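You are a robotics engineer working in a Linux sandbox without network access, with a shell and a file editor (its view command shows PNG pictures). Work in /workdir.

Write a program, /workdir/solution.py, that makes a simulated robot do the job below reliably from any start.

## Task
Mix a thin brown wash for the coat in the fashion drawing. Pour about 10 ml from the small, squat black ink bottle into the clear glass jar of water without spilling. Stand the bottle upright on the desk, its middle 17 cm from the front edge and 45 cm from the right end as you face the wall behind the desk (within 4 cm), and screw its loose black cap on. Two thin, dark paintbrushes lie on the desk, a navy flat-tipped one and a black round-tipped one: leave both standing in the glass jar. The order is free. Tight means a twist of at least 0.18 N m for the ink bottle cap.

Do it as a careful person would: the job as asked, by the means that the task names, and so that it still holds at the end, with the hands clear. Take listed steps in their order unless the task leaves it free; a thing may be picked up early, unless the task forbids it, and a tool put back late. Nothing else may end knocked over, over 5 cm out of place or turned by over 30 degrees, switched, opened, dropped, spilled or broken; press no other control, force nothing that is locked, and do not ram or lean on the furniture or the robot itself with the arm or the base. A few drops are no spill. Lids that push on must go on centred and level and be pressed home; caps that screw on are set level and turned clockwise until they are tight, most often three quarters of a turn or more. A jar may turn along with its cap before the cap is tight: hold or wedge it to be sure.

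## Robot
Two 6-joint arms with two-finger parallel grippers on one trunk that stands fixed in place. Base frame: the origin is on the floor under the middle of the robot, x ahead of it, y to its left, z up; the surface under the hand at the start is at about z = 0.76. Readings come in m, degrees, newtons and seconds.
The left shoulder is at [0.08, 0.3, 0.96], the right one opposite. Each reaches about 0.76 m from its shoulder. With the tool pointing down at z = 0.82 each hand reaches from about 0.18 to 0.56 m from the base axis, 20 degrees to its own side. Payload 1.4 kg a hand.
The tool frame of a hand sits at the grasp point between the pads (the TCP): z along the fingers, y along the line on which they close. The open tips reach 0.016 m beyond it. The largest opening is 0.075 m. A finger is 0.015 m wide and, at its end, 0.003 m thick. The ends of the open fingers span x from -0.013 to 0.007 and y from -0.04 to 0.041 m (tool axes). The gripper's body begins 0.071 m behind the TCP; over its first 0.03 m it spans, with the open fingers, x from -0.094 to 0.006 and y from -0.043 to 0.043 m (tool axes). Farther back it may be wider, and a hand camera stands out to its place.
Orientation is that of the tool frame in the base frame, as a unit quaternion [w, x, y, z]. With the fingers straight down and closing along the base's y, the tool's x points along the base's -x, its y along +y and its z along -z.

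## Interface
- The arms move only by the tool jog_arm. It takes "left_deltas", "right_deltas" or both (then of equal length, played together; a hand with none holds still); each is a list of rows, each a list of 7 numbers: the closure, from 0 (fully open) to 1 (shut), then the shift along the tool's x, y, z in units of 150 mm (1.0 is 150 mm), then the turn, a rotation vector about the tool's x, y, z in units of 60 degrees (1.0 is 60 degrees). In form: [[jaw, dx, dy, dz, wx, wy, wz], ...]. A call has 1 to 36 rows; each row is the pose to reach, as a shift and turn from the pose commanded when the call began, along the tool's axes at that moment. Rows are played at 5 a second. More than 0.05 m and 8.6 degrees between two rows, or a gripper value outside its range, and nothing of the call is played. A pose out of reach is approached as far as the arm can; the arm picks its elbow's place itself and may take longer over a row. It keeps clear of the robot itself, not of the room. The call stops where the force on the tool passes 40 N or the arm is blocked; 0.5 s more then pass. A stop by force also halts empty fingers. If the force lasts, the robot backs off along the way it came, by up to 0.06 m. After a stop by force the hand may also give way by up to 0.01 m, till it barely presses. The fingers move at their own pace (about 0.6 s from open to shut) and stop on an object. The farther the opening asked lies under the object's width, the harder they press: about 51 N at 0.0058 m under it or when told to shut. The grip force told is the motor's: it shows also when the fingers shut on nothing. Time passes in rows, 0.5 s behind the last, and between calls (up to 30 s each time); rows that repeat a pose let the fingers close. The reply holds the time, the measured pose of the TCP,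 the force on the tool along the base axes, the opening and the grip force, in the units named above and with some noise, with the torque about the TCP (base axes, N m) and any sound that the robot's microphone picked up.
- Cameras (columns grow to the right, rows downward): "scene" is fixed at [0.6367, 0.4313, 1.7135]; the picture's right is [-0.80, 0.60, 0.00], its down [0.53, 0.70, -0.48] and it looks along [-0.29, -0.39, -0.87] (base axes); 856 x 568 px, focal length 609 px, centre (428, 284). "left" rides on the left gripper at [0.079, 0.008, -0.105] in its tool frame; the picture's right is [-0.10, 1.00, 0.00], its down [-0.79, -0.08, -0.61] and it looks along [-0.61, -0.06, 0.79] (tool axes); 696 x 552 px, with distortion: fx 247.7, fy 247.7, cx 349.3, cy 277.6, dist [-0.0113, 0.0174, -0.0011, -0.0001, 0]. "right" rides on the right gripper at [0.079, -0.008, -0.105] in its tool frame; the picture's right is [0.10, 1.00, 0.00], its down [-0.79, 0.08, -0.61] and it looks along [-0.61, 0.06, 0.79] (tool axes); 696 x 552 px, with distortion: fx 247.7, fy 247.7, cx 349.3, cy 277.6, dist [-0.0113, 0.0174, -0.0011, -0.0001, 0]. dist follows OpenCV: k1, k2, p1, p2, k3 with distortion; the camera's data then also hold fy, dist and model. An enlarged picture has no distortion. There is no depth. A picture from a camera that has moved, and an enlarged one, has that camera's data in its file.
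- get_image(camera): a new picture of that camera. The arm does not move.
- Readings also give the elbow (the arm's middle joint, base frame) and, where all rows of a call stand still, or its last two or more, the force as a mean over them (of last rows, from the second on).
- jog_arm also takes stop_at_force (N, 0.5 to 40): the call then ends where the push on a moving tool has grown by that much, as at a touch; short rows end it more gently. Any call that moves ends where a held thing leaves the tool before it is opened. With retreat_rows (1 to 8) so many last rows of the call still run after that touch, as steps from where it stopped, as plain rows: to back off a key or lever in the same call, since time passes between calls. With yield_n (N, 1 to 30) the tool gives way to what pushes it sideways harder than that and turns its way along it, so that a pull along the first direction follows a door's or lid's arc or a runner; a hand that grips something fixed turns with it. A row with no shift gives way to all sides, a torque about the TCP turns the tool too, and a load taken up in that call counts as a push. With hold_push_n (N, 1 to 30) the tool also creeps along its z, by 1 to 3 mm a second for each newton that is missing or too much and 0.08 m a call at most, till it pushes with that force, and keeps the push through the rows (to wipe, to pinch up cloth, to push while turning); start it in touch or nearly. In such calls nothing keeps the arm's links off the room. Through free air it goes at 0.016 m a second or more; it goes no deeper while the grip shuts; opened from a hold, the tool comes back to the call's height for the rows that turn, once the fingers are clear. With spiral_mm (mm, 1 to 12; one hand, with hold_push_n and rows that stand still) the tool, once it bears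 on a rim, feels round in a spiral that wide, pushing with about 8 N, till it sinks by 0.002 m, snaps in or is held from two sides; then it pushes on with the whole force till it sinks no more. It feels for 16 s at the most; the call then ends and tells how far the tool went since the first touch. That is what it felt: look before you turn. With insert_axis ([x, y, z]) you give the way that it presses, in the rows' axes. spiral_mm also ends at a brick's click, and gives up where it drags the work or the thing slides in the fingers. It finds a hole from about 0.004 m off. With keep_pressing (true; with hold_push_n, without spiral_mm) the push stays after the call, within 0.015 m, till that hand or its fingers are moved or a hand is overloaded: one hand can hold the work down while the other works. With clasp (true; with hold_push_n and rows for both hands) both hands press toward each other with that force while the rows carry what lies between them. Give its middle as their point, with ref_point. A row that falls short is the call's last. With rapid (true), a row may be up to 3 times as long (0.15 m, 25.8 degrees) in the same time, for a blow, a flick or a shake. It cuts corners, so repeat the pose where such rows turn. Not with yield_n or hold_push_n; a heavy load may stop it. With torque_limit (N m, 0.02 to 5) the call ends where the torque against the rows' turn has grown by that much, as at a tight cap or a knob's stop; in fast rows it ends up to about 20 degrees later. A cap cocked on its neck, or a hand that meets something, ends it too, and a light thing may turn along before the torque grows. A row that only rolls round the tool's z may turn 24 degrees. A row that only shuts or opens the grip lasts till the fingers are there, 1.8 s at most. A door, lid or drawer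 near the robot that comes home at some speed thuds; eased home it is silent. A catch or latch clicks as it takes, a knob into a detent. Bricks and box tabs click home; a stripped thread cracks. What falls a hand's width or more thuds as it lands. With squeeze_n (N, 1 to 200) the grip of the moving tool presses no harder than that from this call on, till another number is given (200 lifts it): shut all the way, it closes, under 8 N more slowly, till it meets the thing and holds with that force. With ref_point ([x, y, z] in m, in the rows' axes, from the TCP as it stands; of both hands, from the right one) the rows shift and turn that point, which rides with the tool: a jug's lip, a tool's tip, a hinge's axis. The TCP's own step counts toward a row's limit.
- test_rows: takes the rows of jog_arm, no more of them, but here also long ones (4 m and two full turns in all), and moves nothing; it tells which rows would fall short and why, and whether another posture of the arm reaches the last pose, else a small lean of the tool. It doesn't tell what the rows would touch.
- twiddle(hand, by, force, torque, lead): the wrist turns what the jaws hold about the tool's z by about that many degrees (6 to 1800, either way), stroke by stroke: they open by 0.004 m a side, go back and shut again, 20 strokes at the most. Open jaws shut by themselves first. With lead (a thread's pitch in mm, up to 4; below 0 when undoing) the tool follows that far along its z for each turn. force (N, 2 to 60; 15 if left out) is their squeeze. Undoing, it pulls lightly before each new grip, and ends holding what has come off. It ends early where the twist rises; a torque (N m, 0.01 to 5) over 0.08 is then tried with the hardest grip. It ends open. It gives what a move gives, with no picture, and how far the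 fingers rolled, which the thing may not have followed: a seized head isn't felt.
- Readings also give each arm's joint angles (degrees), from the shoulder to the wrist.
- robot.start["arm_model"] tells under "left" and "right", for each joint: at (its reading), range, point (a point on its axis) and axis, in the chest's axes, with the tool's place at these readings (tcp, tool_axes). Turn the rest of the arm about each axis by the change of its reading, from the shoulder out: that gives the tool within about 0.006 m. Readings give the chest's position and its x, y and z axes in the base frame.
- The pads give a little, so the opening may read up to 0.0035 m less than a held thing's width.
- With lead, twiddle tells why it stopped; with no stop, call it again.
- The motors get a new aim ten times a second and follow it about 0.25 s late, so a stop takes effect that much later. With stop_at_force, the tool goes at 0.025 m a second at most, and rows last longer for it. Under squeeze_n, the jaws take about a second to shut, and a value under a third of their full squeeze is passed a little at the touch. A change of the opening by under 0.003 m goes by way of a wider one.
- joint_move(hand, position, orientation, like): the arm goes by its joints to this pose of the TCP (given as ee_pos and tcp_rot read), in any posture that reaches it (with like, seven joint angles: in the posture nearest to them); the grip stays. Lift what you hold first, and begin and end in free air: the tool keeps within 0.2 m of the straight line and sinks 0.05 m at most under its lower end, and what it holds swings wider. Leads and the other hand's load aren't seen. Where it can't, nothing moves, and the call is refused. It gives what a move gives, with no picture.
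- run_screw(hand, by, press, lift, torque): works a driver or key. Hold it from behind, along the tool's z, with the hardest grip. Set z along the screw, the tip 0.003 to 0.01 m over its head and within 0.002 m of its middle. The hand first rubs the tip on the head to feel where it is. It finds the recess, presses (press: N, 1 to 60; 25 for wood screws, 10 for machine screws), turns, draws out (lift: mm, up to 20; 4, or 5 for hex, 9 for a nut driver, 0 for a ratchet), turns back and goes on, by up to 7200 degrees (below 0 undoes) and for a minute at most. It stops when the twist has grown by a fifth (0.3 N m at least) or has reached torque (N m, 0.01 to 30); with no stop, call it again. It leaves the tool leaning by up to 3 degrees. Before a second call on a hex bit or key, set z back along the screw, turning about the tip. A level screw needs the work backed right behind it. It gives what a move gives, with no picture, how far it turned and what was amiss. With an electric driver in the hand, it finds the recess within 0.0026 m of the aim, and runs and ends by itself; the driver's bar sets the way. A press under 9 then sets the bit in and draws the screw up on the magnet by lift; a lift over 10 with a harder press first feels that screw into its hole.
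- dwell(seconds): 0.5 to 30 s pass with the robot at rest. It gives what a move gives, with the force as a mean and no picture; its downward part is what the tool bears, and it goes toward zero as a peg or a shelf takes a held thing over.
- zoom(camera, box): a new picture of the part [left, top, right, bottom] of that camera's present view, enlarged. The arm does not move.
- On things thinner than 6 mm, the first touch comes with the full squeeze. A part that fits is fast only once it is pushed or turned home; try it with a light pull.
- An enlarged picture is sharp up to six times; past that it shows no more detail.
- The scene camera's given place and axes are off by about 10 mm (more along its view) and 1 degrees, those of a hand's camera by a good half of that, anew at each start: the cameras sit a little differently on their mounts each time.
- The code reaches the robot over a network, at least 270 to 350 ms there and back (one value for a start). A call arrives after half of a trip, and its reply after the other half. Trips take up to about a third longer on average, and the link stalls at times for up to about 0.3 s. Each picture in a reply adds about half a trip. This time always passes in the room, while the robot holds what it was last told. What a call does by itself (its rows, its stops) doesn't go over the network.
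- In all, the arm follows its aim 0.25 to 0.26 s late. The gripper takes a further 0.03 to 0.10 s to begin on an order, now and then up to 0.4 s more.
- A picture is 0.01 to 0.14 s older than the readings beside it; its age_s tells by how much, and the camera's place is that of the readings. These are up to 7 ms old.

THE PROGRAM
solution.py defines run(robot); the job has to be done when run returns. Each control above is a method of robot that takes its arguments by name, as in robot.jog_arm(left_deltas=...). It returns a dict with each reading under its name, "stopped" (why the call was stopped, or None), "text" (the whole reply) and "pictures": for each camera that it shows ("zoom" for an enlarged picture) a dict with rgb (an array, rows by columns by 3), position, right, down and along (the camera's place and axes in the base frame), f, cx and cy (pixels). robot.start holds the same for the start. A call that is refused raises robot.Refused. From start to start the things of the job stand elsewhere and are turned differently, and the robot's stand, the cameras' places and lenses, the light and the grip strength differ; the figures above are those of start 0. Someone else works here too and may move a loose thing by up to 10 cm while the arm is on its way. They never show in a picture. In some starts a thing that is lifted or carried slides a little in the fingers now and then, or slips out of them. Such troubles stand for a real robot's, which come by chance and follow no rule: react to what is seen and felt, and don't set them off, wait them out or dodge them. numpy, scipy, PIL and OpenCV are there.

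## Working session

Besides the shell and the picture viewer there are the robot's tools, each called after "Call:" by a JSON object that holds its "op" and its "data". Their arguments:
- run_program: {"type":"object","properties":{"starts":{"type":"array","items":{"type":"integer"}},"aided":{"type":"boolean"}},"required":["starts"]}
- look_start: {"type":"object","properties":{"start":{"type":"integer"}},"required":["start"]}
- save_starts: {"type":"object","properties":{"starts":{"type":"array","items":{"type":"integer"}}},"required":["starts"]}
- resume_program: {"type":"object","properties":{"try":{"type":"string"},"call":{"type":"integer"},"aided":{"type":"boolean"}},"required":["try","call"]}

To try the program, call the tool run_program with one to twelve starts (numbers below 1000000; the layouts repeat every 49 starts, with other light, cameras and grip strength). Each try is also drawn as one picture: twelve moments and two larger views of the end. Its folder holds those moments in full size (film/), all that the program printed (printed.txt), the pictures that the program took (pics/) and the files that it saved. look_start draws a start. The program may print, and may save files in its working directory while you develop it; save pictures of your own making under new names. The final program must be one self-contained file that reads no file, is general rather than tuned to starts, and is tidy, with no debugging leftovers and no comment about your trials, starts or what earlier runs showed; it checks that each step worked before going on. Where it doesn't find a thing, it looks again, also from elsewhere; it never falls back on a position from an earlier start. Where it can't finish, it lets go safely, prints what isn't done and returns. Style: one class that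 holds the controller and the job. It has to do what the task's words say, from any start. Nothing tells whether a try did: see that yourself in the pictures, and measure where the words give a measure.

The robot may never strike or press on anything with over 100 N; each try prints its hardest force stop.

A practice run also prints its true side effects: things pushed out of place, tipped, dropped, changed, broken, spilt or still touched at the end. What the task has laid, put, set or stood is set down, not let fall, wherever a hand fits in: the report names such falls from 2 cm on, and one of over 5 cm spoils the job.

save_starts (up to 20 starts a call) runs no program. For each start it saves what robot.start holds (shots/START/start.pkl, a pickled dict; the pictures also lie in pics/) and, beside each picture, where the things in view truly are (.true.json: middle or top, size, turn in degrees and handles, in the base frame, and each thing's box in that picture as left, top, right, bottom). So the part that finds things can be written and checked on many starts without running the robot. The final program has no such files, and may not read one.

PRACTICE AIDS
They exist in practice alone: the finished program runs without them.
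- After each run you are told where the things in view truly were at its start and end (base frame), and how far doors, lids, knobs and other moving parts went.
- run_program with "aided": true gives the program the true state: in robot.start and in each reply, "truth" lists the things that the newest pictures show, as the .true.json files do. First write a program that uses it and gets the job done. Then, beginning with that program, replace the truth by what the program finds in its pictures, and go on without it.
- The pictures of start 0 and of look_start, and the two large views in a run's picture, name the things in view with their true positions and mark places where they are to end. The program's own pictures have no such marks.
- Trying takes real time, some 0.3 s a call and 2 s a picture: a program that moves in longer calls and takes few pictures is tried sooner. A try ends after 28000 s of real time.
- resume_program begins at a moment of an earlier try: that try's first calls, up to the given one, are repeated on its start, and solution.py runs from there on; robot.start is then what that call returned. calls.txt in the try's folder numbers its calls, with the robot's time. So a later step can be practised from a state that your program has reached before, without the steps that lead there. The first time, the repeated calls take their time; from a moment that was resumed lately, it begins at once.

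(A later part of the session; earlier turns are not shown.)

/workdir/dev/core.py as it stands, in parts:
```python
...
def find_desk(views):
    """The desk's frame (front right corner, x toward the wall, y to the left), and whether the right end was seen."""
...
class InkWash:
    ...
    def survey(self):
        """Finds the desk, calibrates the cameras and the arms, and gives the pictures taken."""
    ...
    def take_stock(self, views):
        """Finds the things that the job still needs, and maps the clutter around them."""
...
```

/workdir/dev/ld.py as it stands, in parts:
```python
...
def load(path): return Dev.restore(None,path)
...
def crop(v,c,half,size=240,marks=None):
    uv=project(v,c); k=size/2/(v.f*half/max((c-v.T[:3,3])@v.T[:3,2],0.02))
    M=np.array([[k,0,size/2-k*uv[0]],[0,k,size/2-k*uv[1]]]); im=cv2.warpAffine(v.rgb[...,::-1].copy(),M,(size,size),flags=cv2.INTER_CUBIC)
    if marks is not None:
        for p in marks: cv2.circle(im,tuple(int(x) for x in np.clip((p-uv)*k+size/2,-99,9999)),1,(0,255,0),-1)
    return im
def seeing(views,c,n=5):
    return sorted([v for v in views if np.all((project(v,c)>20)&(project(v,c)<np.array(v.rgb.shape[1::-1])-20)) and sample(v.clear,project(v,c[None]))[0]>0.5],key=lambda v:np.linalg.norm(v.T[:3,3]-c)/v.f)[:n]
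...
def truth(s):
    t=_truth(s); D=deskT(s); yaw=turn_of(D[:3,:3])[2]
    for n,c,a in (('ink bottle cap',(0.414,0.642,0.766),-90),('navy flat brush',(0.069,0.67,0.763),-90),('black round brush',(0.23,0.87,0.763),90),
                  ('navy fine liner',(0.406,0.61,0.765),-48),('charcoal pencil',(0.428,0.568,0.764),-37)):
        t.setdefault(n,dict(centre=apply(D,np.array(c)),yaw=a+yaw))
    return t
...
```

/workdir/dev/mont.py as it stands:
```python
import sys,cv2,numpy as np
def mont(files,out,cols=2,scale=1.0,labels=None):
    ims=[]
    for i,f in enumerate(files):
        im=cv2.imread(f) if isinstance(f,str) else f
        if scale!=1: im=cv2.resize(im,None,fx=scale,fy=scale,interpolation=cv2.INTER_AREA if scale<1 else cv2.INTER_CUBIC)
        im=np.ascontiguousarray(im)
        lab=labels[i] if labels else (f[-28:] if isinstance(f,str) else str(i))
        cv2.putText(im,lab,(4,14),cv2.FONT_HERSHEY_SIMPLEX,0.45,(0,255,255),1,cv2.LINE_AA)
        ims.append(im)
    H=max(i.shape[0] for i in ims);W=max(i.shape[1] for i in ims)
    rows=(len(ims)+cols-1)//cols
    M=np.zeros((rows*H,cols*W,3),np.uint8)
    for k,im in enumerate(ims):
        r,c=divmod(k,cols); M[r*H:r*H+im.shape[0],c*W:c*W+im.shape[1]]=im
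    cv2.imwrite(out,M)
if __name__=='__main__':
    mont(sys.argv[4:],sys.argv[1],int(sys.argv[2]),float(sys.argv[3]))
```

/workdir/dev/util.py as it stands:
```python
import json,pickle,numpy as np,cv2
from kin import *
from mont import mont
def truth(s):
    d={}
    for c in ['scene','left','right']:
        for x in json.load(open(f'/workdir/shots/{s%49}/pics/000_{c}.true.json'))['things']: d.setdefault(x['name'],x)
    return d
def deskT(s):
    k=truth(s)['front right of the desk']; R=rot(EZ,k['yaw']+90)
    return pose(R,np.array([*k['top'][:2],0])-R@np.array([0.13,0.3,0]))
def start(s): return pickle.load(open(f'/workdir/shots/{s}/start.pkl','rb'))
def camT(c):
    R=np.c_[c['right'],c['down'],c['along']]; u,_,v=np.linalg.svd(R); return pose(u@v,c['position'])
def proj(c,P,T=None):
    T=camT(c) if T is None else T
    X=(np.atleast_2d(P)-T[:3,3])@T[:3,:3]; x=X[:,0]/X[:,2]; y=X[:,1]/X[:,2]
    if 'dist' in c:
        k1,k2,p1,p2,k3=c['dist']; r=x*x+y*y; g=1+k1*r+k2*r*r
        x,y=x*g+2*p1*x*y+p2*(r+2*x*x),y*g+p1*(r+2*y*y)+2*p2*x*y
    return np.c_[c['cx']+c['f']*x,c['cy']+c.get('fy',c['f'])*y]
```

Call:
{"op": "resume_program", "data": {"try": "012_start15", "call": 61, "aided": true}}

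```text
start 15: the program did not end by itself; ended at 3517 s after 1366 calls; force stops 0; side effects: ink tipped; picture: runs/016_start15/film.png
truly, at the start (base frame, m): ink bottle middle [0.451, -0.356, 0.784], turned 164.0 degrees; jar of clean water middle [0.476, 0.05, 0.814], turned 75.0 degrees; front right of the desk top [0.38, -0.3, 0.76], turned -90.0 degrees; navy flat brush middle [0.319, 0.07, 0.763], turned -90.0 degrees; black round brush middle [0.48, 0.27, 0.763], turned 90.0 degrees; green sketching pencil middle [0.555, -0.264, 0.764], turned 7.0 degrees; blunt red pencil middle [0.587, -0.275, 0.764], turned 6.0 degrees; eraser middle [0.55, -0.45, 0.766], turned -70.0 degrees; coat study middle [0.695, 0.238, 0.76], its own corners [[0.548, 0.345, 0.76], [0.545, 0.135, 0.76], [0.842, 0.131, 0.76], [0.845, 0.341, 0.76]], 100% lying open; hair dryer middle [0.735, -0.371, 0.787], turned -91.0 degrees; green paint palette middle [0.705, 0.452, 0.762], turned -91.0 degrees; hair dryer's key middle [0.749, -0.416, 0.804], slid to -0.0 (shut 0.0, open 0.002); ink bottle cap middle [0.664, 0.042, 0.766], turned -90.0 degrees; cap of the olive green tube middle [0.563, 0.639, 0.775], turned -101.0 degrees; long yellow brush middle [0.656, -0.006, 0.765], turned 132.0 degrees; charcoal pencil middle [0.678, -0.032, 0.764], turned -37.0 degrees
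truly, at the end (base frame, m): ink bottle middle [0.452, -0.14, 0.782], turned 110.0 degrees; jar of clean water middle [0.476, 0.05, 0.814], turned 75.0 degrees; front right of the desk top [0.38, -0.3, 0.76], turned -90.0 degrees; navy flat brush middle [0.319, 0.07, 0.763], turned -90.0 degrees; black round brush middle [0.48, 0.27, 0.763], turned 90.0 degrees; eraser middle [0.55, -0.45, 0.766], turned -70.0 degrees
truly, parts that move: hair dryer's key slides from 0 (shut) to 2 (open) mm: -0 at the start, -0 to -0 on the way, -0 at the end; warm lamp head turns from -35 (shut) to 35 (open) degrees: -0 at the start, -0 to -0 on the way, -0 at the end; warm lamp post turns from -50 (shut) to 50 (open) degrees: 0 at the start, 0 to 0 on the way, 0 at the end
).min() < 0.02:
                             ~~~~~~~~~~^^^^^^
  File "solution.py", line 1308, in place
    raise RuntimeError(f'the {name} is not to be seen')
RuntimeError: the bottle is not to be seen
DUMP trouble1143 after call 1143 t 2788.1
[1145 2798s] > look_around
[1183 2889s] stock {'jar': [0.476, 0.046, 0.76], 'navy brush': [0.419, 0.066, 0.762], 'black brush': [0.405, 0.266, 0.762]} level 0.8225 cap z None
[1183 2889s] > carry bottle
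[1183 2889s] > look_around
[1224 3000s] stock {'jar': [0.476, 0.046, 0.76], 'navy brush': [0.42, 0.066, 0.762], 'black brush': [0.405, 0.266, 0.762]} level 0.8221 cap z None
[1224 3000s] > look_around
[1266 3117s] stock {'jar': [0.476, 0.046, 0.76], 'navy brush': [0.419, 0.066, 0.762], 'black brush': [0.406, 0.267, 0.762]} level 0.8219 cap z None
Trying again: the bottle is not to be seen.
Traceback (most recent call last):
  File "solution.py", line 2184, in method
    return getattr(super(Talk, self), name)(*a, **k)
           ~~~~~~~~~~~~~~~~~~~~~~~~~~~~~~~~^^^^^^^^^
  File "solution.py", line 1591, in carry
    if cdist(spots, [on_desk(self.place(name))]).min() < 0.02:
                             ~~~~~~~~~~^^^^^^
  File "solution.py", line 1308, in place
    raise RuntimeError(f'the {name} is not to be seen')
RuntimeError: the bottle is not to be seen
DUMP trouble1266 after call 1266 t 3116.8
[1268 3129s] > look_around
[1308 3217s] stock {'jar': [0.476, 0.046, 0.76], 'navy brush': [0.419, 0.066, 0.762], 'black brush': [0.406, 0.266, 0.762]} level 0.8217 cap z None
[1308 3217s] > carry bottle
[1308 3217s] > look_around
[1346 3308s] stock {'jar': [0.476, 0.046, 0.76], 'navy brush': [0.419, 0.066, 0.762], 'black brush': [0.406, 0.266, 0.762]} level 0.8217 cap z None
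[1346 3308s] > look_around
[1386 3418s] stock {'jar': [0.476, 0.046, 0.76], 'navy brush': [0.42, 0.066, 0.762], 'black brush': [0.405, 0.266, 0.762]} level 0.8225 cap z None
Trying again: the bottle is not to be seen.
Traceback (most recent call last):
  File "solution.py", line 2184, in method
    return getattr(super(Talk, self), name)(*a, **k)
           ~~~~~~~~~~~~~~~~~~~~~~~~~~~~~~~~^^^^^^^^^
  File "solution.py", line 1591, in carry
    if cdist(spots, [on_desk(self.place(name))]).min() < 0.02:
                             ~~~~~~~~~~^^^^^^
  File "solution.py", line 1308, in place
    raise RuntimeError(f'the {name} is not to be seen')
RuntimeError: the bottle is not to be seen
DUMP trouble1386 after call 1386 t 3418.5
[1388 3430s] > look_around
```

```bash
cd /workdir; head -120 runs/016_start15/printed.txt | cut -c1-230; ls runs/016_start15 | head -50
```

```text
resuming /workdir/runs/012_start15/survey.key 0.00029999999999996696
[61 133s] stock {'jar': [0.476, 0.046, 0.76], 'bottle': [0.447, -0.359, 0.76], 'cap': [0.666, 0.036, 0.76], 'navy brush': [0.419, 0.066, 0.762]} level 0.8220 cap z 1.0
DUMP pour061 after call 61 t 133.1
[61 133s] > pour
[61 133s] > pick right bottle
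[62 133s] jar moved 0.4 [0.476 0.045 0.76 ] ([0.476, 0.05, 0.814], 75.0, 0)
[66 164s] close right bottle  sup 0.80 [0.5 0.8 0.6] [ 0.  0. -0.] at [ 0.448 -0.358  0.761] tilt 0.0 ([0.451, -0.356, 0.784], 164.0, 0)
[68 168s] close right bottle  sup 0.87 [ 0.   0.5 -1.1] [-0. -0. -0.] at [ 0.448 -0.358  0.759] tilt 0.0 ([0.451, -0.356, 0.784], 164.0, 0)
[70 173s] hold right bottle 0.0449 27.2 lean 0 F [0.4, -1.6, 2.1]
[72 176s] close right bottle held sup 0.84 [-0.4 -0.2  0.5] [ 0.1  0.9 -0. ] at [ 0.444 -0.356  0.824] tilt 1.3 ([0.447, -0.355, 0.848], 164.0, 1)
[73 180s] STOPPED stopped in row 13 (right hand): the held thing left the tool; the commanded pose is now the measured one
Trying again: the right hand was stopped: stopped in row 13 (right hand): the held thing left the tool; the commanded pose is now the measured one.
Traceback (most recent call last):
  File "solution.py", line 2184, in method
    return getattr(super(Talk, self), name)(*a, **k)
           ~~~~~~~~~~~~~~~~~~~~~~~~~~~~~~~~^^^^^^^^^
  File "solution.py", line 1677, in pour
    self.travel(hand, self.pouring(hand, self.held[hand], heading, np.zeros(())), level=True, speed=0.7)
    ~~~~~~~~~~~^^^^^^^^^^^^^^^^^^^^^^^^^^^^^^^^^^^^^^^^^^^^^^^^^^^^^^^^^^^^^^^^^^^^^^^^^^^^^^^^^^^^^^^^^
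  File "solution.py", line 1059, in travel
    raise RuntimeError(f'the {hand} hand was stopped: {stopped}')
RuntimeError: the right hand was stopped: stopped in row 13 (right hand): the held thing left the tool; the commanded pose is now the measured one
DUMP trouble073 after call 73 t 179.7
[76 186s] > look_around
[116 276s] stock {'jar': [0.476, 0.046, 0.76], 'bottle': [0.422, -0.305, 0.76], 'cap': [0.666, 0.036, 0.76], 'navy brush': [0.42, 0.066, 0.762]} level 0.8222 cap z 1.0
DUMP pour116 after call 116 t 275.7
[116 276s] > pour
[116 276s] > pick right bottle
[117 276s] jar moved 0.4 [0.476 0.046 0.76 ] ([0.476, 0.05, 0.814], 75.0, 0)
[121 298s] close right bottle  sup 0.80 [0.2 0.8 0.7] [0. 0. 0.] at [ 0.422 -0.305  0.761] tilt 0.0 ([0.425, -0.302, 0.784], -160.0, 0)
[126 304s] close right bottle  sup 0.79 [ 0.1  0.1 -0.1] [ 0.  0. -0.] at [ 0.422 -0.304  0.761] tilt 0.0 ([0.425, -0.302, 0.784], -160.0, 0)
[132 313s] hold right bottle 0.0444 27.4 lean 0 F [-1.1, -0.7, 1.3]
[134 316s] close right bottle held sup 0.88 [-0.8 -0.1 -0.2] [0.  0.3 0. ] at [ 0.419 -0.303  0.826] tilt 0.7 ([0.421, -0.302, 0.849], -159.0, 1)
[137 327s] jar moved 0.2 [0.476 0.045 0.76 ] ([0.476, 0.05, 0.814], 75.0, 0)
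[138 327s] close right bottle held sup 0.86 [-0.4  0.  -0. ] [ 0.   0.6 -0. ] at [ 0.402 -0.006  0.878] tilt 0.7 ([0.402, -0.002, 0.902], 20.0, 0)
[140 332s] close right bottle held sup 0.84 [-0.4 -0.  -0.3] [ 0.  1. -0.] at [0.484 0.094 0.884] tilt 52.4 ([0.478, 0.08, 0.899], 8.0, 54)
[141 332s] jar moved 22.6 [0.499 0.05  0.76 ] ([0.476, 0.05, 0.814], 75.0, 0)
Trying again: the bottle is not safely over the jar.
Traceback (most recent call last):
  File "solution.py", line 2003, in work
    step()
    ~~~~^^
  File "solution.py", line 2184, in method
    return getattr(super(Talk, self), name)(*a, **k)
           ~~~~~~~~~~~~~~~~~~~~~~~~~~~~~~~~^^^^^^^^^
  File "solution.py", line 1684, in pour
    raise RuntimeError('the bottle is not safely over the jar')
RuntimeError: the bottle is not safely over the jar
DUMP trouble142 after call 142 t 337.9
[144 340s] > put right
[148 352s] press 4 [-5.8, -3.5, 4.6] z -1.0
[149 354s] press 0.5 [-1.3, -1.0, 0.6] z -0.2
[149 354s] > let_go right
[151 357s] press 0 [2.2, 1.0, -0.9] z 24.6
[153 365s] > look_around
[191 450s] stock {'jar': [0.476, 0.045, 0.76], 'bottle': [0.375, -0.028, 0.76], 'cap': [0.666, 0.036, 0.76], 'navy brush': [0.418, 0.066, 0.762], 'black brush': [0.406, 0.266, 0.762]} level 0.8218 cap z 1.0
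DUMP pour191 after call 191 t 449.7
[191 450s] > pour
[191 450s] > pick left bottle
[192 450s] jar moved 0.9 [0.476 0.045 0.76 ] ([0.476, 0.05, 0.814], 75.0, 0)
[199 482s] close left bottle  sup 0.75 [ 1.  -0.5 -0. ] [ 0. -0. -0.] at [ 0.376 -0.028  0.76 ] tilt 0.0 ([0.375, -0.025, 0.784], -99.0, 0)
[203 488s] close left bottle  sup 0.78 [-0.3 -0.8 -0.1] [-0. -0. -0.] at [ 0.376 -0.029  0.76 ] tilt 0.0 ([0.375, -0.025, 0.784], -99.0, 0)
[206 494s] hold left bottle 0.0451 27.5 lean 0 F [2.5, -4.6, 1.5]
[207 497s] STOPPED stopped in row 10 (left hand): the held thing left the tool; the commanded pose is now the measured one
Trying again: the left hand was stopped: stopped in row 10 (left hand): the held thing left the tool; the commanded pose is now the measured one.
Traceback (most recent call last):
  File "solution.py", line 2184, in method
    return getattr(super(Talk, self), name)(*a, **k)
           ~~~~~~~~~~~~~~~~~~~~~~~~~~~~~~~~^^^^^^^^^
  File "solution.py", line 1563, in pick
    self.shift(hand, hover(self.tcp(hand), 0.01), 0.3)
    ~~~~~~~~~~^^^^^^^^^^^^^^^^^^^^^^^^^^^^^^^^^^^^^^^^
  File "solution.py", line 1621, in shift
    raise RuntimeError(f'the {hand} hand was stopped: {stopped}')
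RuntimeError: the left hand was stopped: stopped in row 10 (left hand): the held thing left the tool; the commanded pose is now the measured one
DUMP trouble207 after call 207 t 496.6
[210 506s] > look_around
[250 599s] stock {'jar': [0.476, 0.045, 0.76], 'bottle': [0.372, -0.026, 0.76], 'cap': [0.666, 0.036, 0.76], 'navy brush': [0.42, 0.066, 0.762], 'black brush': [0.406, 0.266, 0.762]} level 0.8220 cap z 1.0
DUMP pour250 after call 250 t 599.3
[250 599s] > pour
[250 599s] > pick right bottle
[251 599s] jar moved 0.3 [0.476 0.045 0.76 ] ([0.476, 0.05, 0.814], 75.0, 0)
[256 630s] close right bottle  sup 0.75 [ 1.  -0.3  0.5] [-0. -0. -0.] at [ 0.373 -0.026  0.76 ] tilt 0.0 ([0.371, -0.023, 0.784], -102.0, 0)
[262 638s] close right bottle  sup 0.80 [-0.1  0.7  0.2] [-0. -0.  0.] at [ 0.372 -0.025  0.761] tilt 0.0 ([0.371, -0.023, 0.784], -102.0, 0)
[268 647s] hold right bottle 0.0451 27.4 lean 0 F [2.0, 2.2, 0.9]
[270 650s] close right bottle held sup 0.88 [-1.  -0.1 -0.1] [0.  0.2 0. ] at [ 0.37  -0.029  0.826] tilt 0.8 ([0.369, -0.026, 0.849], -102.0, 1)
[272 654s] jar moved 0.1 [0.476 0.045 0.76 ] ([0.476, 0.05, 0.814], 75.0, 0)
[273 654s] close right bottle held sup 0.88 [-0.5  0.  -0. ] [ 0.   0.7 -0. ] at [ 0.401 -0.004  0.877] tilt 0.9 ([0.401, 0.0, 0.901], -166.0, 0)
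[275 660s] close right bottle held sup 0.80 [-0.3 -0.  -0.3] [ 0.   0.7 -0. ] at [0.485 0.092 0.883] tilt 52.7 ([0.48, 0.079, 0.899], -178.0, 54)
[276 660s] jar moved 22.9 [0.499 0.05  0.76 ] ([0.476, 0.05, 0.814], 75.0, 0)
Trying again: the bottle is not safely over the jar.
Traceback (most recent call last):
  File "solution.py", line 2003, in work
    step()
    ~~~~^^
  File "solution.py", line 2184, in method
    return getattr(super(Talk, self), name)(*a, **k)
           ~~~~~~~~~~~~~~~~~~~~~~~~~~~~~~~~^^^^^^^^^
  File "solution.py", line 1684, in pour
    raise RuntimeError('the bottle is not safely over the jar')
RuntimeError: the bottle is not safely over the jar
DUMP trouble277 after call 277 t 665.5
[279 668s] > put right
[283 677s] press 4 [-1.2, -2.0, 5.2] z -0.7
[284 679s] press 0.5 [-0.1, -0.2, 0.8] z 0.0
[284 679s] > let_go right
[286 682s] press 0 [-1.8, -1.2, 0.5] z 25.0
[289 693s] > look_around
[329 782s] stock {'jar': [0.476, 0.045, 0.76], 'bottle': [0.372, -0.025, 0.76], 'cap': [0.666, 0.036, 0.76], 'navy brush': [0.419, 0.066, 0.762]} level 0.8220 cap z 1.0
DUMP pour329 after call 329 t 782.3
[329 782s] > pour
[329 782s] > pick right bottle
[330 782s] jar moved 0.3 [0.476 0.045 0.76 ] ([0.476, 0.05, 0.814], 75.0, 0)
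[335 810s] close right bottle  sup 0.76 [ 0.7 -0.1  0.6] [-0. -0. -0.] at [ 0.372 -0.025  0.761] tilt 0.0 ([0.371, -0.022, 0.784], -102.0, 0)
[338 815s] close right bottle  sup 0.78 [0.5 0.2 0.1] [-0. -0.  0.] at [ 0.373 -0.025  0.761] tilt 0.0 ([0.371, -0.022, 0.784], -102.0, 0)
[347 827s] hold right bottle 0.0451 26.5 lean 0 F [-0.1, -0.3, 0.6]
[348 830s] STOPPED stopped in row 10 (right hand): the held thing left the tool; the commanded pose is now the measured one
Trying again: the right hand was stopped: stopped in row 10 (right hand): the held thing left the tool; the commanded pose is now the measured one.
Traceback (most recent call last):
  File "solution.py", line 2184, in method
c066_0_bottl.png
c068_0_bottl.png
c072_0_bottl.png
c121_0_bottl.png
c126_0_bottl.png
c134_0_bottl.png
c138_0_bottl.png
c140_0_bottl.png
c199_0_bottl.png
c203_0_bottl.png
c256_0_bottl.png
c262_0_bottl.png
c270_0_bottl.png
c273_0_bottl.png
c275_0_bottl.png
c335_0_bottl.png
c338_0_bottl.png
c397_0_bottl.png
c400_0_bottl.png
c423_0_cap.png
c425_0_cap.png
c436_0_cap.png
c438_0_cap.png
c440_0_cap.png
c451_0_cap.png
c453_0_bottl.png
c455_0_bottl.png
c523_0_bottl.png
c529_0_bottl.png
c540_0_bottl.png
calls.txt
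film
film.png
pics
pour061.key
pour061.pkl
pour116.key
pour116.pkl
pour191.key
pour191.pkl
pour250.key
pour250.pkl
pour329.key
pour329.pkl
printed.txt
screw_cap_on390.key
screw_cap_on390.pkl
solution.py
tighten_cap515.key
tighten_cap515.pkl
```

View /workdir/runs/016_start15/film.png

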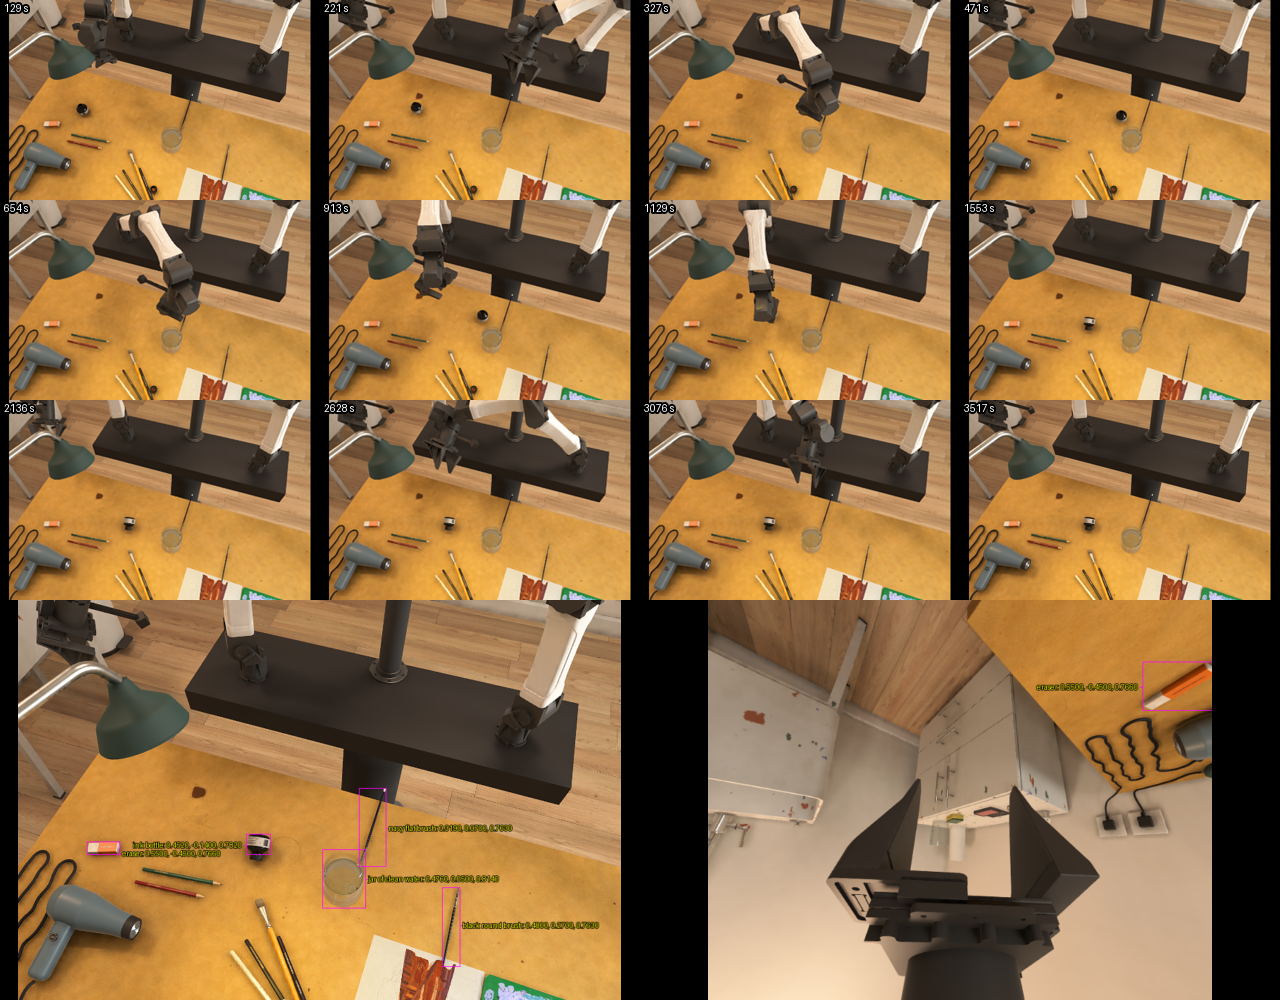

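```bash
cd /workdir && grep -v '^  \|^Traceback\|^Runtime\|^DUMP' runs/016_start15/printed.txt | sed -n '72,150p' | cut -c1-230; sed -n '64,78p' runs/016_start15/calls.txt | cut -c1-250; ls -la --time-style=full-iso runs/012_start*/survey.pkl runs/012_start*/film.png runs/016_start15/*.pkl | awk '{print $7,$9}'
```

```text
[390 926s] > screw_cap_on
[390 926s] > carry bottle
[390 926s] > pick right bottle
[391 926s] jar moved 0.5 [0.476 0.045 0.76 ] ([0.476, 0.05, 0.814], 75.0, 0)
[397 957s] close right bottle  sup 0.80 [ 0.6 -0.2  0.8] [-0. -0. -0.] at [ 0.373 -0.024  0.761] tilt 0.0 ([0.372, -0.021, 0.784], -101.0, 0)
[400 962s] close right bottle  sup 0.79 [ 0.3  0.6 -0.3] [-0. -0.  0.] at [ 0.373 -0.023  0.76 ] tilt 0.0 ([0.372, -0.021, 0.784], -101.0, 0)
[407 972s] hold right bottle 0.0451 26.8 lean 0 F [-1.9, 0.3, 1.2]
[408 974s] > put right
[413 990s] press 4 [1.8, 1.3, 6.4] z -0.2
[414 992s] press 0.5 [-1.3, -0.1, 0.6] z 0.4
[414 992s] > let_go right
[416 995s] press 0 [0.2, 0.0, -0.3] z 24.9
[417 997s] > pick left cap
[419 1002s] jar moved 0.1 [0.476 0.046 0.76 ] ([0.476, 0.05, 0.814], 75.0, 0)
[423 1010s] close left cap  sup 0.61 [-2.2 -0.3 -0.9] [-0.  0. -0.] at [0.663 0.036 0.759] tilt 0.0 ([0.664, 0.042, 0.766], -90.0, 180)
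[425 1014s] close left cap  sup 0.71 [ 0.4 -0.5 -1.2] [0. 0. 0.] at [0.664 0.035 0.758] tilt 0.0 ([0.664, 0.042, 0.766], -90.0, 180)
[434 1026s] hold left cap 0.0259 25.8 lean 43 F [-5.4, 2.0, 1.2]
[436 1029s] close left cap held sup 1.00 [ 1.2 -0.1 -0.1] [ 0.   0.4 -0. ] at [0.64  0.046 0.811] tilt 0.9 ([0.638, 0.052, 0.818], -90.0, 179)
[436 1029s] > hand_over left
[438 1038s] close left cap held sup 1.00 [ 0.7 -0.1 -0.2] [-0.  -0.4 -0. ] at [0.359 0.04  0.878] tilt 68.2 ([0.358, 0.05, 0.878], -25.0, 68)
[440 1044s] close left cap held sup 1.00 [ 0.6 -0.1 -0.2] [-0.  -0.3  0. ] at [0.359 0.04  0.877] tilt 68.5 ([0.358, 0.05, 0.877], -25.0, 68)
[446 1054s] hold right cap 0.0257 25.6 lean 69 F [-1.2, -1.0, 1.7]
[446 1054s] > let_go left
[449 1065s] > set_cap_on right
[451 1072s] close right cap held sup 1.00 [0.7 0.2 5.7] [-0.   0.5  0. ] at [ 0.398 -0.152  0.895] tilt 0.2 ([0.401, -0.151, 0.893], 99.0, 1)
[453 1072s] close right bottle  sup 0.96 [ 1.4  0.5 -0.1] [ 0. -0.  0.] at [ 0.4   -0.152  0.76 ] tilt 0.0 ([0.4, -0.149, 0.784], 79.0, 0)
[455 1075s] close right bottle  sup 0.62 [-0.1 -0.1 -0.5] [-0. -0.  0.] at [ 0.4   -0.152  0.76 ] tilt 0.0 ([0.4, -0.149, 0.784], 79.0, 0)
[463 1086s] press 6 [-2.7, -1.6, 8.6] z 55.0
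[464 1088s] press 14 [0.8, 1.9, 12.3] z 49.4
[464 1088s] > run_cap_down right
[472 1105s] press 0 [-1.0, -0.4, 1.4] z 49.9
[472 1105s] > let_go right
[476 1118s] hold right cap 0.0269 32.7 lean 1 F [1.1, 0.6, 0.2]
[477 1120s] press 14 [-1.5, -0.8, 9.9] z 47.2
[485 1138s] press 0 [-3.3, -1.3, 0.8] z 48.3
[485 1138s] > let_go right
[491 1153s] hold right cap 0.0274 32.1 lean 1 F [-0.7, 1.3, 1.8]
[492 1155s] press 14 [0.5, 0.4, 15.2] z 45.1
[500 1172s] press 0 [-5.2, -1.8, 1.5] z 47.2
[500 1172s] > let_go right
[504 1186s] hold right cap 0.0259 32.3 lean 1 F [-0.6, -0.4, -0.3]
[505 1188s] press 14 [1.2, 0.2, 12.3] z 44.0
[513 1205s] press 0 [-2.1, -0.9, 0.0] z 43.7
[513 1205s] > let_go right
[515 1209s] > tighten_cap
[515 1209s] > pick right bottle
[516 1209s] jar moved 0.1 [0.476 0.046 0.76 ] ([0.476, 0.05, 0.814], 75.0, 0)
[523 1216s] close right bottle  sup 0.83 [-0.6  1.7  0.5] [ 0.  0. -0.] at [ 0.398 -0.147  0.76 ] tilt 0.0 ([0.399, -0.145, 0.784], 71.0, 0)
[529 1224s] close right bottle  sup 0.80 [ 0.3 -0.7  0.7] [0. 0. 0.] at [ 0.398 -0.148  0.761] tilt 0.0 ([0.399, -0.145, 0.784], 71.0, 0)
[538 1235s] hold right bottle 0.0254 41.4 lean 0 F [1.1, -0.8, -0.6]
[540 1238s] close right bottle held sup 0.84 [-1.5 -0.1  1.1] [ 0.  -0.3  0. ] at [ 0.395 -0.147  0.827] tilt 1.2 ([0.396, -0.146, 0.849], 70.0, 1)
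[541 1242s] STOPPED stopped in row 7 (right hand): the held thing left the tool; the commanded pose is now the measured one
Trying again: the right hand was stopped: stopped in row 7 (right hand): the held thing left the tool; the commanded pose is now the measured one.
[544 1248s] > look_around
[583 1332s] stock {'jar': [0.476, 0.046, 0.76], 'navy brush': [0.419, 0.066, 0.762], 'black brush': [0.406, 0.266, 0.762]} level 0.8221 cap z None
[583 1332s] > tighten_cap
[583 1332s] > look_around
[623 1439s] stock {'jar': [0.476, 0.045, 0.76], 'navy brush': [0.419, 0.066, 0.762], 'black brush': [0.405, 0.266, 0.762]} level 0.8220 cap z None
[623 1439s] > look_around
[662 1542s] stock {'jar': [0.476, 0.046, 0.76], 'navy brush': [0.42, 0.066, 0.762], 'black brush': [0.405, 0.266, 0.762]} level 0.8220 cap z None
Trying again: the bottle is not to be seen.
[664 1553s] > look_around
[705 1652s] stock {'jar': [0.476, 0.046, 0.76], 'navy brush': [0.419, 0.066, 0.762], 'black brush': [0.405, 0.266, 0.762]} level 0.8221 cap z None
[705 1652s] > tighten_cap
[705 1652s] > look_around
[745 1757s] stock {'jar': [0.476, 0.046, 0.76], 'navy brush': [0.419, 0.066, 0.762], 'black brush': [0.406, 0.266, 0.762]} level 0.8221 cap z None
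[745 1757s] > look_around
[783 1856s] stock {'jar': [0.476, 0.046, 0.76], 'navy brush': [0.421, 0.066, 0.762], 'black brush': [0.405, 0.266, 0.762]} level 0.8222 cap z None
Trying again: the bottle is not to be seen.
[785 1867s] > look_around
[825 1962s] stock {'jar': [0.476, 0.046, 0.76], 'navy brush': [0.421, 0.066, 0.762], 'black brush': [0.406, 0.266, 0.762]} level 0.8222 cap z None
[825 1962s] > tighten_cap
[825 1962s] > look_around
[863 2065s] stock {'jar': [0.476, 0.045, 0.76], 'navy brush': [0.418, 0.066, 0.762], 'black brush': [0.406, 0.266, 0.762]} level 0.8219 cap z None
[863 2065s] > look_around
[903 2168s] stock {'jar': [0.476, 0.045, 0.76], 'navy brush': [0.42, 0.066, 0.762], 'black brush': [0.405, 0.266, 0.762]} level 0.8223 cap z None
Trying again: the bottle is not to be seen.
[905 2178s] > look_around
[945 2275s] stock {'jar': [0.476, 0.046, 0.76], 'navy brush': [0.419, 0.066, 0.762], 'black brush': [0.405, 0.266, 0.762]} level 0.8219 cap z None
64 164.1 s jog_arm
65 164.3 s get_image
66 165.6 s zoom
67 168.0 s jog_arm
68 168.3 s zoom
69 170.1 s jog_arm
70 173.0 s jog_arm
71 175.8 s jog_arm
72 176.1 s zoom
73 179.7 s jog_arm
74 180.7 s joint_move
75 181.7 s joint_move
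76 186.1 s jog_arm
77 186.4 s zoom
78 186.9 s zoom
00:00:00.000000000 runs/012_start15/film.png
14:30:31.144358497 runs/012_start15/survey.pkl
00:00:00.000000000 runs/012_start17/film.png
00:00:00.000000000 runs/012_start19/film.png
14:31:53.712362444 runs/012_start19/survey.pkl
00:00:00.000000000 runs/012_start2/film.png
14:31:15.072360597 runs/012_start2/survey.pkl
00:00:00.000000000 runs/012_start24/film.png
14:30:31.984358537 runs/012_start24/survey.pkl
00:00:00.000000000 runs/012_start32/film.png
14:31:38.580361720 runs/012_start32/survey.pkl
00:00:00.000000000 runs/012_start35/film.png
14:30:16.668357805 runs/012_start35/survey.pkl
00:00:00.000000000 runs/012_start43/film.png
14:32:13.096363371 runs/012_start43/survey.pkl
00:00:00.000000000 runs/012_start47/film.png
14:32:05.368363001 runs/012_start47/survey.pkl
00:00:00.000000000 runs/012_start5/film.png
16:29:33.317573434 runs/016_start15/pour061.pkl
16:35:53.044718091 runs/016_start15/pour116.pkl
16:43:12.108739081 runs/016_start15/pour191.pkl
16:49:05.668755983 runs/016_start15/pour250.pkl
16:56:06.504776102 runs/016_start15/pour329.pkl
17:00:57.721348340 runs/016_start15/screw_cap_on390.pkl
17:12:32.392823233 runs/016_start15/tighten_cap515.pkl
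17:17:55.120838662 runs/016_start15/tighten_cap583.pkl
17:29:28.480871809 runs/016_start15/tighten_cap705.pkl
17:40:46.128904204 runs/016_start15/tighten_cap825.pkl
17:53:02.532939409 runs/016_start15/tighten_cap945.pkl
16:31:40.709627072 runs/016_start15/trouble073.pkl
18:00:22.820960458 runs/016_start15/trouble1023.pkl
18:12:04.388993997 runs/016_start15/trouble1143.pkl
18:23:39.953027249 runs/016_start15/trouble1266.pkl
18:36:16.237063405 runs/016_start15/trouble1386.pkl
16:38:35.052725836 runs/016_start15/trouble142.pkl
16:45:00.484744262 runs/016_start15/trouble207.pkl
16:51:43.076763508 runs/016_start15/trouble277.pkl
16:57:32.428780209 runs/016_start15/trouble348.pkl
17:13:49.348826912 runs/016_start15/trouble541.pkl
17:25:39.704860872 runs/016_start15/trouble662.pkl
17:36:48.824892860 runs/016_start15/trouble783.pkl
17:48:47.888927236 runs/016_start15/trouble903.pkl
```

```bash
cd /workdir && cat > dev/t15.py <<'E'
from ld import *
for n in ('073','207','348','541'):
    d,_=pickle.load(open(f'/workdir/runs/016_start15/trouble{n}.pkl','rb'))
    print(n, d['now']['text'][:1100].replace('\n',' | ')); print({h:(v and v.reached) for h,v in d['held'].items()}); print()
E
dev/py dev/t15.py; cd runs/016_start15; python3 ../../dev/mont.py ../../view/a.png 4 0.45 c072* c134* c140* c436* c438* c451* c453* c455* c523* c529* c540* c425*
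```

```text
073 time_s: 179.7 | left_ee_pos: [0.2453, 0.5985, 0.9863] | left_tcp_rot: [0.263, -0.464, 0.833, 0.148] | left_force: [-0.4, -1.4, 0.3] | left_torque: [0.01, -0.01, 0.04] | left_opening: 0.0749 | left_finger_force: 0.0 | left_joint angles: [-58.1, -4.9, 0.0, 112.1, 37.7, 90.2, 0.1] | left_elbow: [0.0591, 0.298, 1.223] | right_ee_pos: [0.4384, -0.2628, 0.8598] | right_tcp_rot: [0.018, 0.535, 0.844, -0.028] | right_force: [-2.5, -0.2, 0.6] | right_torque: [-0.02, 0.0, 0.0] | right_opening: 0.0149 | right_finger_force: 0.1 | right_joint angles: [1.2, 31.7, 0.0, 91.1, 57.2, 93.8, 66.0] | right_elbow: [0.2189, -0.2959, 1.1849] | right joints allow a turn about the tool's z of: [50.0, -190.0] | chest position: [0.0001, 0.0002, 0.9599] | chest axes: [[1.0, 0.0001, 0.0], [-0.0001, 1.0, 0.0], [0.0, 0.0, 1.0]] | stopped in row 13 (right hand): the held thing left the tool; the commanded pose is now the measured one
{'left': None, 'right': 0.0449}

207 time_s: 496.6 | left_ee_pos: [0.3769, -0.0191, 0.8413] | left_tcp_rot: [-0.014, 0.824, 0.566, -0.024] | left_force: [2.9, -3.7, 1.0] | left_torque: [0.03, -0.01, 0.0] | left_opening: 0.0149 | left_finger_force: 0.1 | left_joint angles: [49.2, 52.2, 0.0, 60.6, 69.2, 87.4, -61.9] | left_elbow: [0.2091, 0.1269, 1.1219] | right_ee_pos: [0.2453, -0.5973, 0.9862] | right_tcp_rot: [0.263, 0.463, 0.834, -0.144] | right_force: [0.2, 0.1, 0.4] | right_torque: [-0.01, 0.03, -0.01] | right_opening: 0.0749 | right_finger_force: 0.1 | right_joint angles: [-58.2, -4.9, 0.0, 112.0, 38.1, 89.8, 0.1] | right_elbow: [0.0589, -0.2981, 1.2232] | left joints allow a turn about the tool's z of: [50.0, -190.0] | chest position: [0.0001, 0.0001, 0.9599] | chest axes: [[1.0, 0.0, 0.0], [0.0, 1.0, 0.0], [0.0, 0.0, 1.0]] | stopped in row 10 (left hand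): the held thing left the tool; the commanded pose is now the measured one
{'left': 0.0451, 'right': None}

348 time_s: 829.8 | left_ee_pos: [0.2462, 0.5985, 0.9863] | left_tcp_rot: [0.263, -0.462, 0.835, 0.145] | left_force: [0.2, -0.3, -0.8] | left_torque: [-0.01, 0.0, -0.01] | left_opening: 0.0749 | left_finger_force: 0.0 | left_joint angles: [-58.0, -4.7, 0.0, 111.8, 37.9, 90.0, -0.1] | left_elbow: [0.0589, 0.299, 1.223] | right_ee_pos: [0.3727, -0.0234, 0.8498] | right_tcp_rot: [-0.005, 0.934, -0.357, 0.025] | right_force: [3.2, 4.6, -0.1] | right_torque: [-0.05, 0.04, -0.07] | right_opening: 0.0151 | right_finger_force: 0.1 | right_joint angles: [48.5, 35.1, 0.0, 89.2, 54.2, 92.5, -89.6] | right_elbow: [0.174, -0.1711, 1.1762] | right joints allow a turn about the tool's z of: [210.0, -20.0] | chest position: [0.0001, 0.0001, 0.9599] | chest axes: [[1.0, 0.0, 0.0], [0.0, 1.0, 0.0], [0.0, 0.0, 1.0]] | stopped in row 10 (right hand): the held thing left the tool; the commanded pose is now the measured one
{'left': None, 'right': 0.0451}

541 time_s: 1241.9 | left_ee_pos: [0.2434, 0.596, 0.9864] | left_tcp_rot: [0.261, -0.463, 0.834, 0.149] | left_force: [0.6, 0.5, -0.2] | left_torque: [0.01, -0.03, 0.01] | left_opening: 0.0749 | left_finger_force: 0.0 | left_joint angles: [-58.0, -5.5, 0.0, 112.5, 38.0, 90.4, -0.1] | left_elbow: [0.0569, 0.295, 1.2229] | right_ee_pos: [0.3786, -0.12, 0.9326] | right_tcp_rot: [0.029, 0.552, 0.833, 0.033] | right_force: [-3.0, -1.4, -1.5] | right_torque: [-0.02, 0.0, 0.02] | right_opening: 0.0007 | right_finger_force: 0.1 | right_joint angles: [22.9, 16.2, 0.0, 96.9, 61.8, 90.7, 90.0] | right_elbow: [0.1461, -0.2631, 1.2138] | right joints allow a turn about the tool's z of: [20.0, -220.0] | chest position: [0.0001, 0.0001, 0.9599] |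 chest axes: [[1.0, 0.0, 0.0], [0.0, 1.0, 0.0], [0.0, 0.0, 1.0]] | stopped in row 7 (right hand): the held thing left the tool; the commanded pose is now the measured one
{'left': None, 'right': 0.0254}
```

View /workdir/view/a.png

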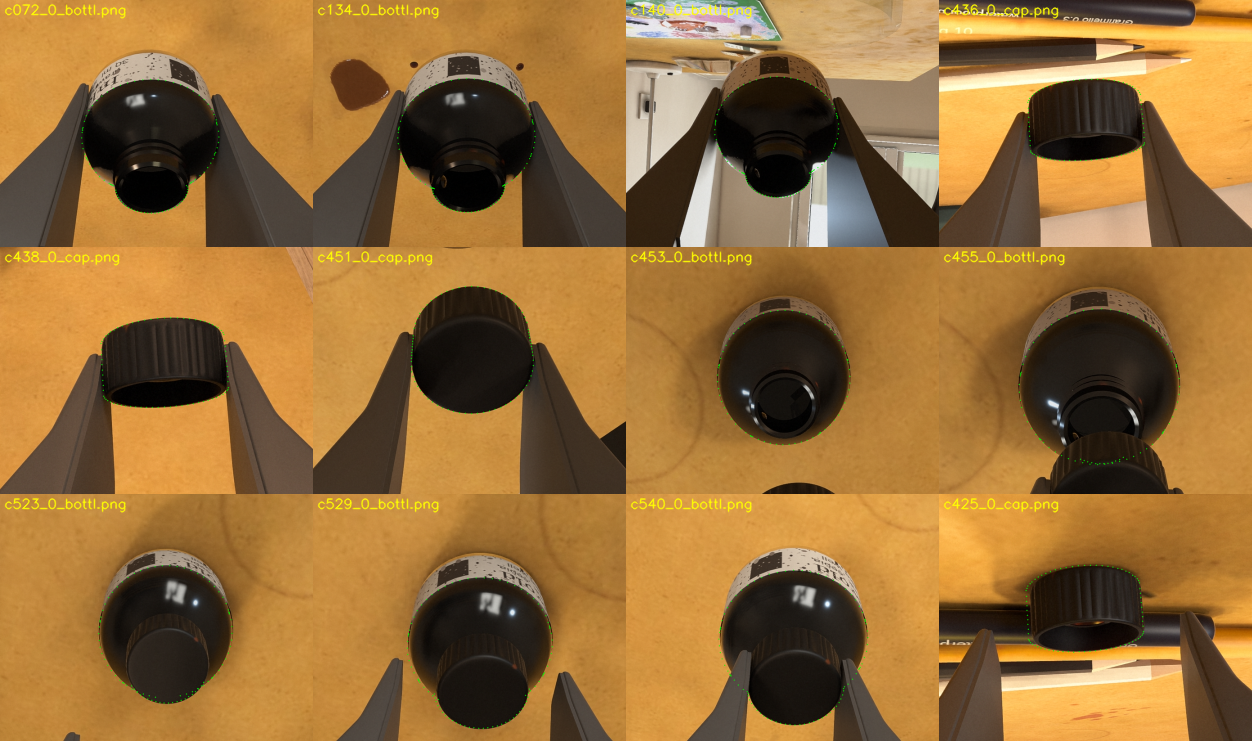

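```bash
cd /workdir && cat dev/t8.py; cat > dev/t16.py <<'E'
from ld import *
import core
job,ex=survey(15); views=ex['tiles']+ex['views']; job.desk=find_desk([ex['whole']]+views)[0]
real=core.match_brush
def spy(views,T,name,reach,posts=()):
    r=real(views,T,name,reach,posts)
    if r[1]>0.03: print(name,np.round(r[0][:3,3],3),np.round(r[0][:3,2],2),round(r[1],3))
    return r
core.match_brush=spy
job.take_stock(views); print(job.where.keys())
t=truth(15); print(t['black round brush'])
c=np.array([0.48,0.266,0.762])
cv2.imwrite('view/a.png',np.hstack([crop(v,c,0.11,400) for v in seeing(views,c,3)]))
E
dev/py dev/t16.py
```

```text
from ld import *
import core,time
mb=core.match_brush
def match_brush(*a,**k):
    r=mb(*a,**k); LOG.append((r[1],a[2][0],r[0][:3,3])); return r
core.match_brush=match_brush
for s in SURVEYS:
    job,ex=survey(s); t=truth(s); E,ok=find_desk([ex['whole']]+ex['tiles']+ex['views']); G=E@inv(deskT(s))
    jar=on_desk(apply(G,np.array(t['jar of clean water']['centre'])))
    for tag,views in (('all',ex['tiles']+ex['views']),('til',ex['tiles'])):
        t0=time.time(); LOG=[]; print(s,tag,end=' ')
        f=find_brushes(views,search_plan(E,0.001),list(BRUSHES),[(jar,0.043,DESK+0.066)])
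        for n,m in (('navy flat brush','navy brush'),('black round brush','black brush')):
            c=apply(G,np.array(t[n]['centre'])); a=rot(EZ,t[n]['yaw']-90)[:,0]@G[:3,:3].T
            print(m[0],*((np.round((apply(f[m],np.array((0,0,BRUSHES[m][3]/2)))-c)*1000)[:2],'%.1f'%wrap(heading_of(f[m][:3,2])-heading_of(a))) if m in f else ('NONE',)),end=' ')
        print(' %.1fs'%(time.time()-t0), ' '.join('%s%.0f(%.2f,%.2f)'%(n,x*1000,*apply(inv(E),p)[:2]) for x,n,p in sorted(LOG,key=lambda r:-r[0])[:6] if x>0.02))
black brush [0.417 0.066 0.762] [-1.    0.01  0.  ] 0.133
navy brush [0.419 0.066 0.762] [-1.    0.01  0.  ] 0.187
dict_keys(['jar', 'bottle', 'cap', 'navy brush'])
{'name': 'black round brush', 'centre': [0.48, 0.27, 0.763], 'size': [0.005, 0.005, 0.16], 'yaw': 90.0, 'tilt': 90, 'foot_top_z': [0.76, 0.765], 'box': [602, 412, 626, 520]}
```

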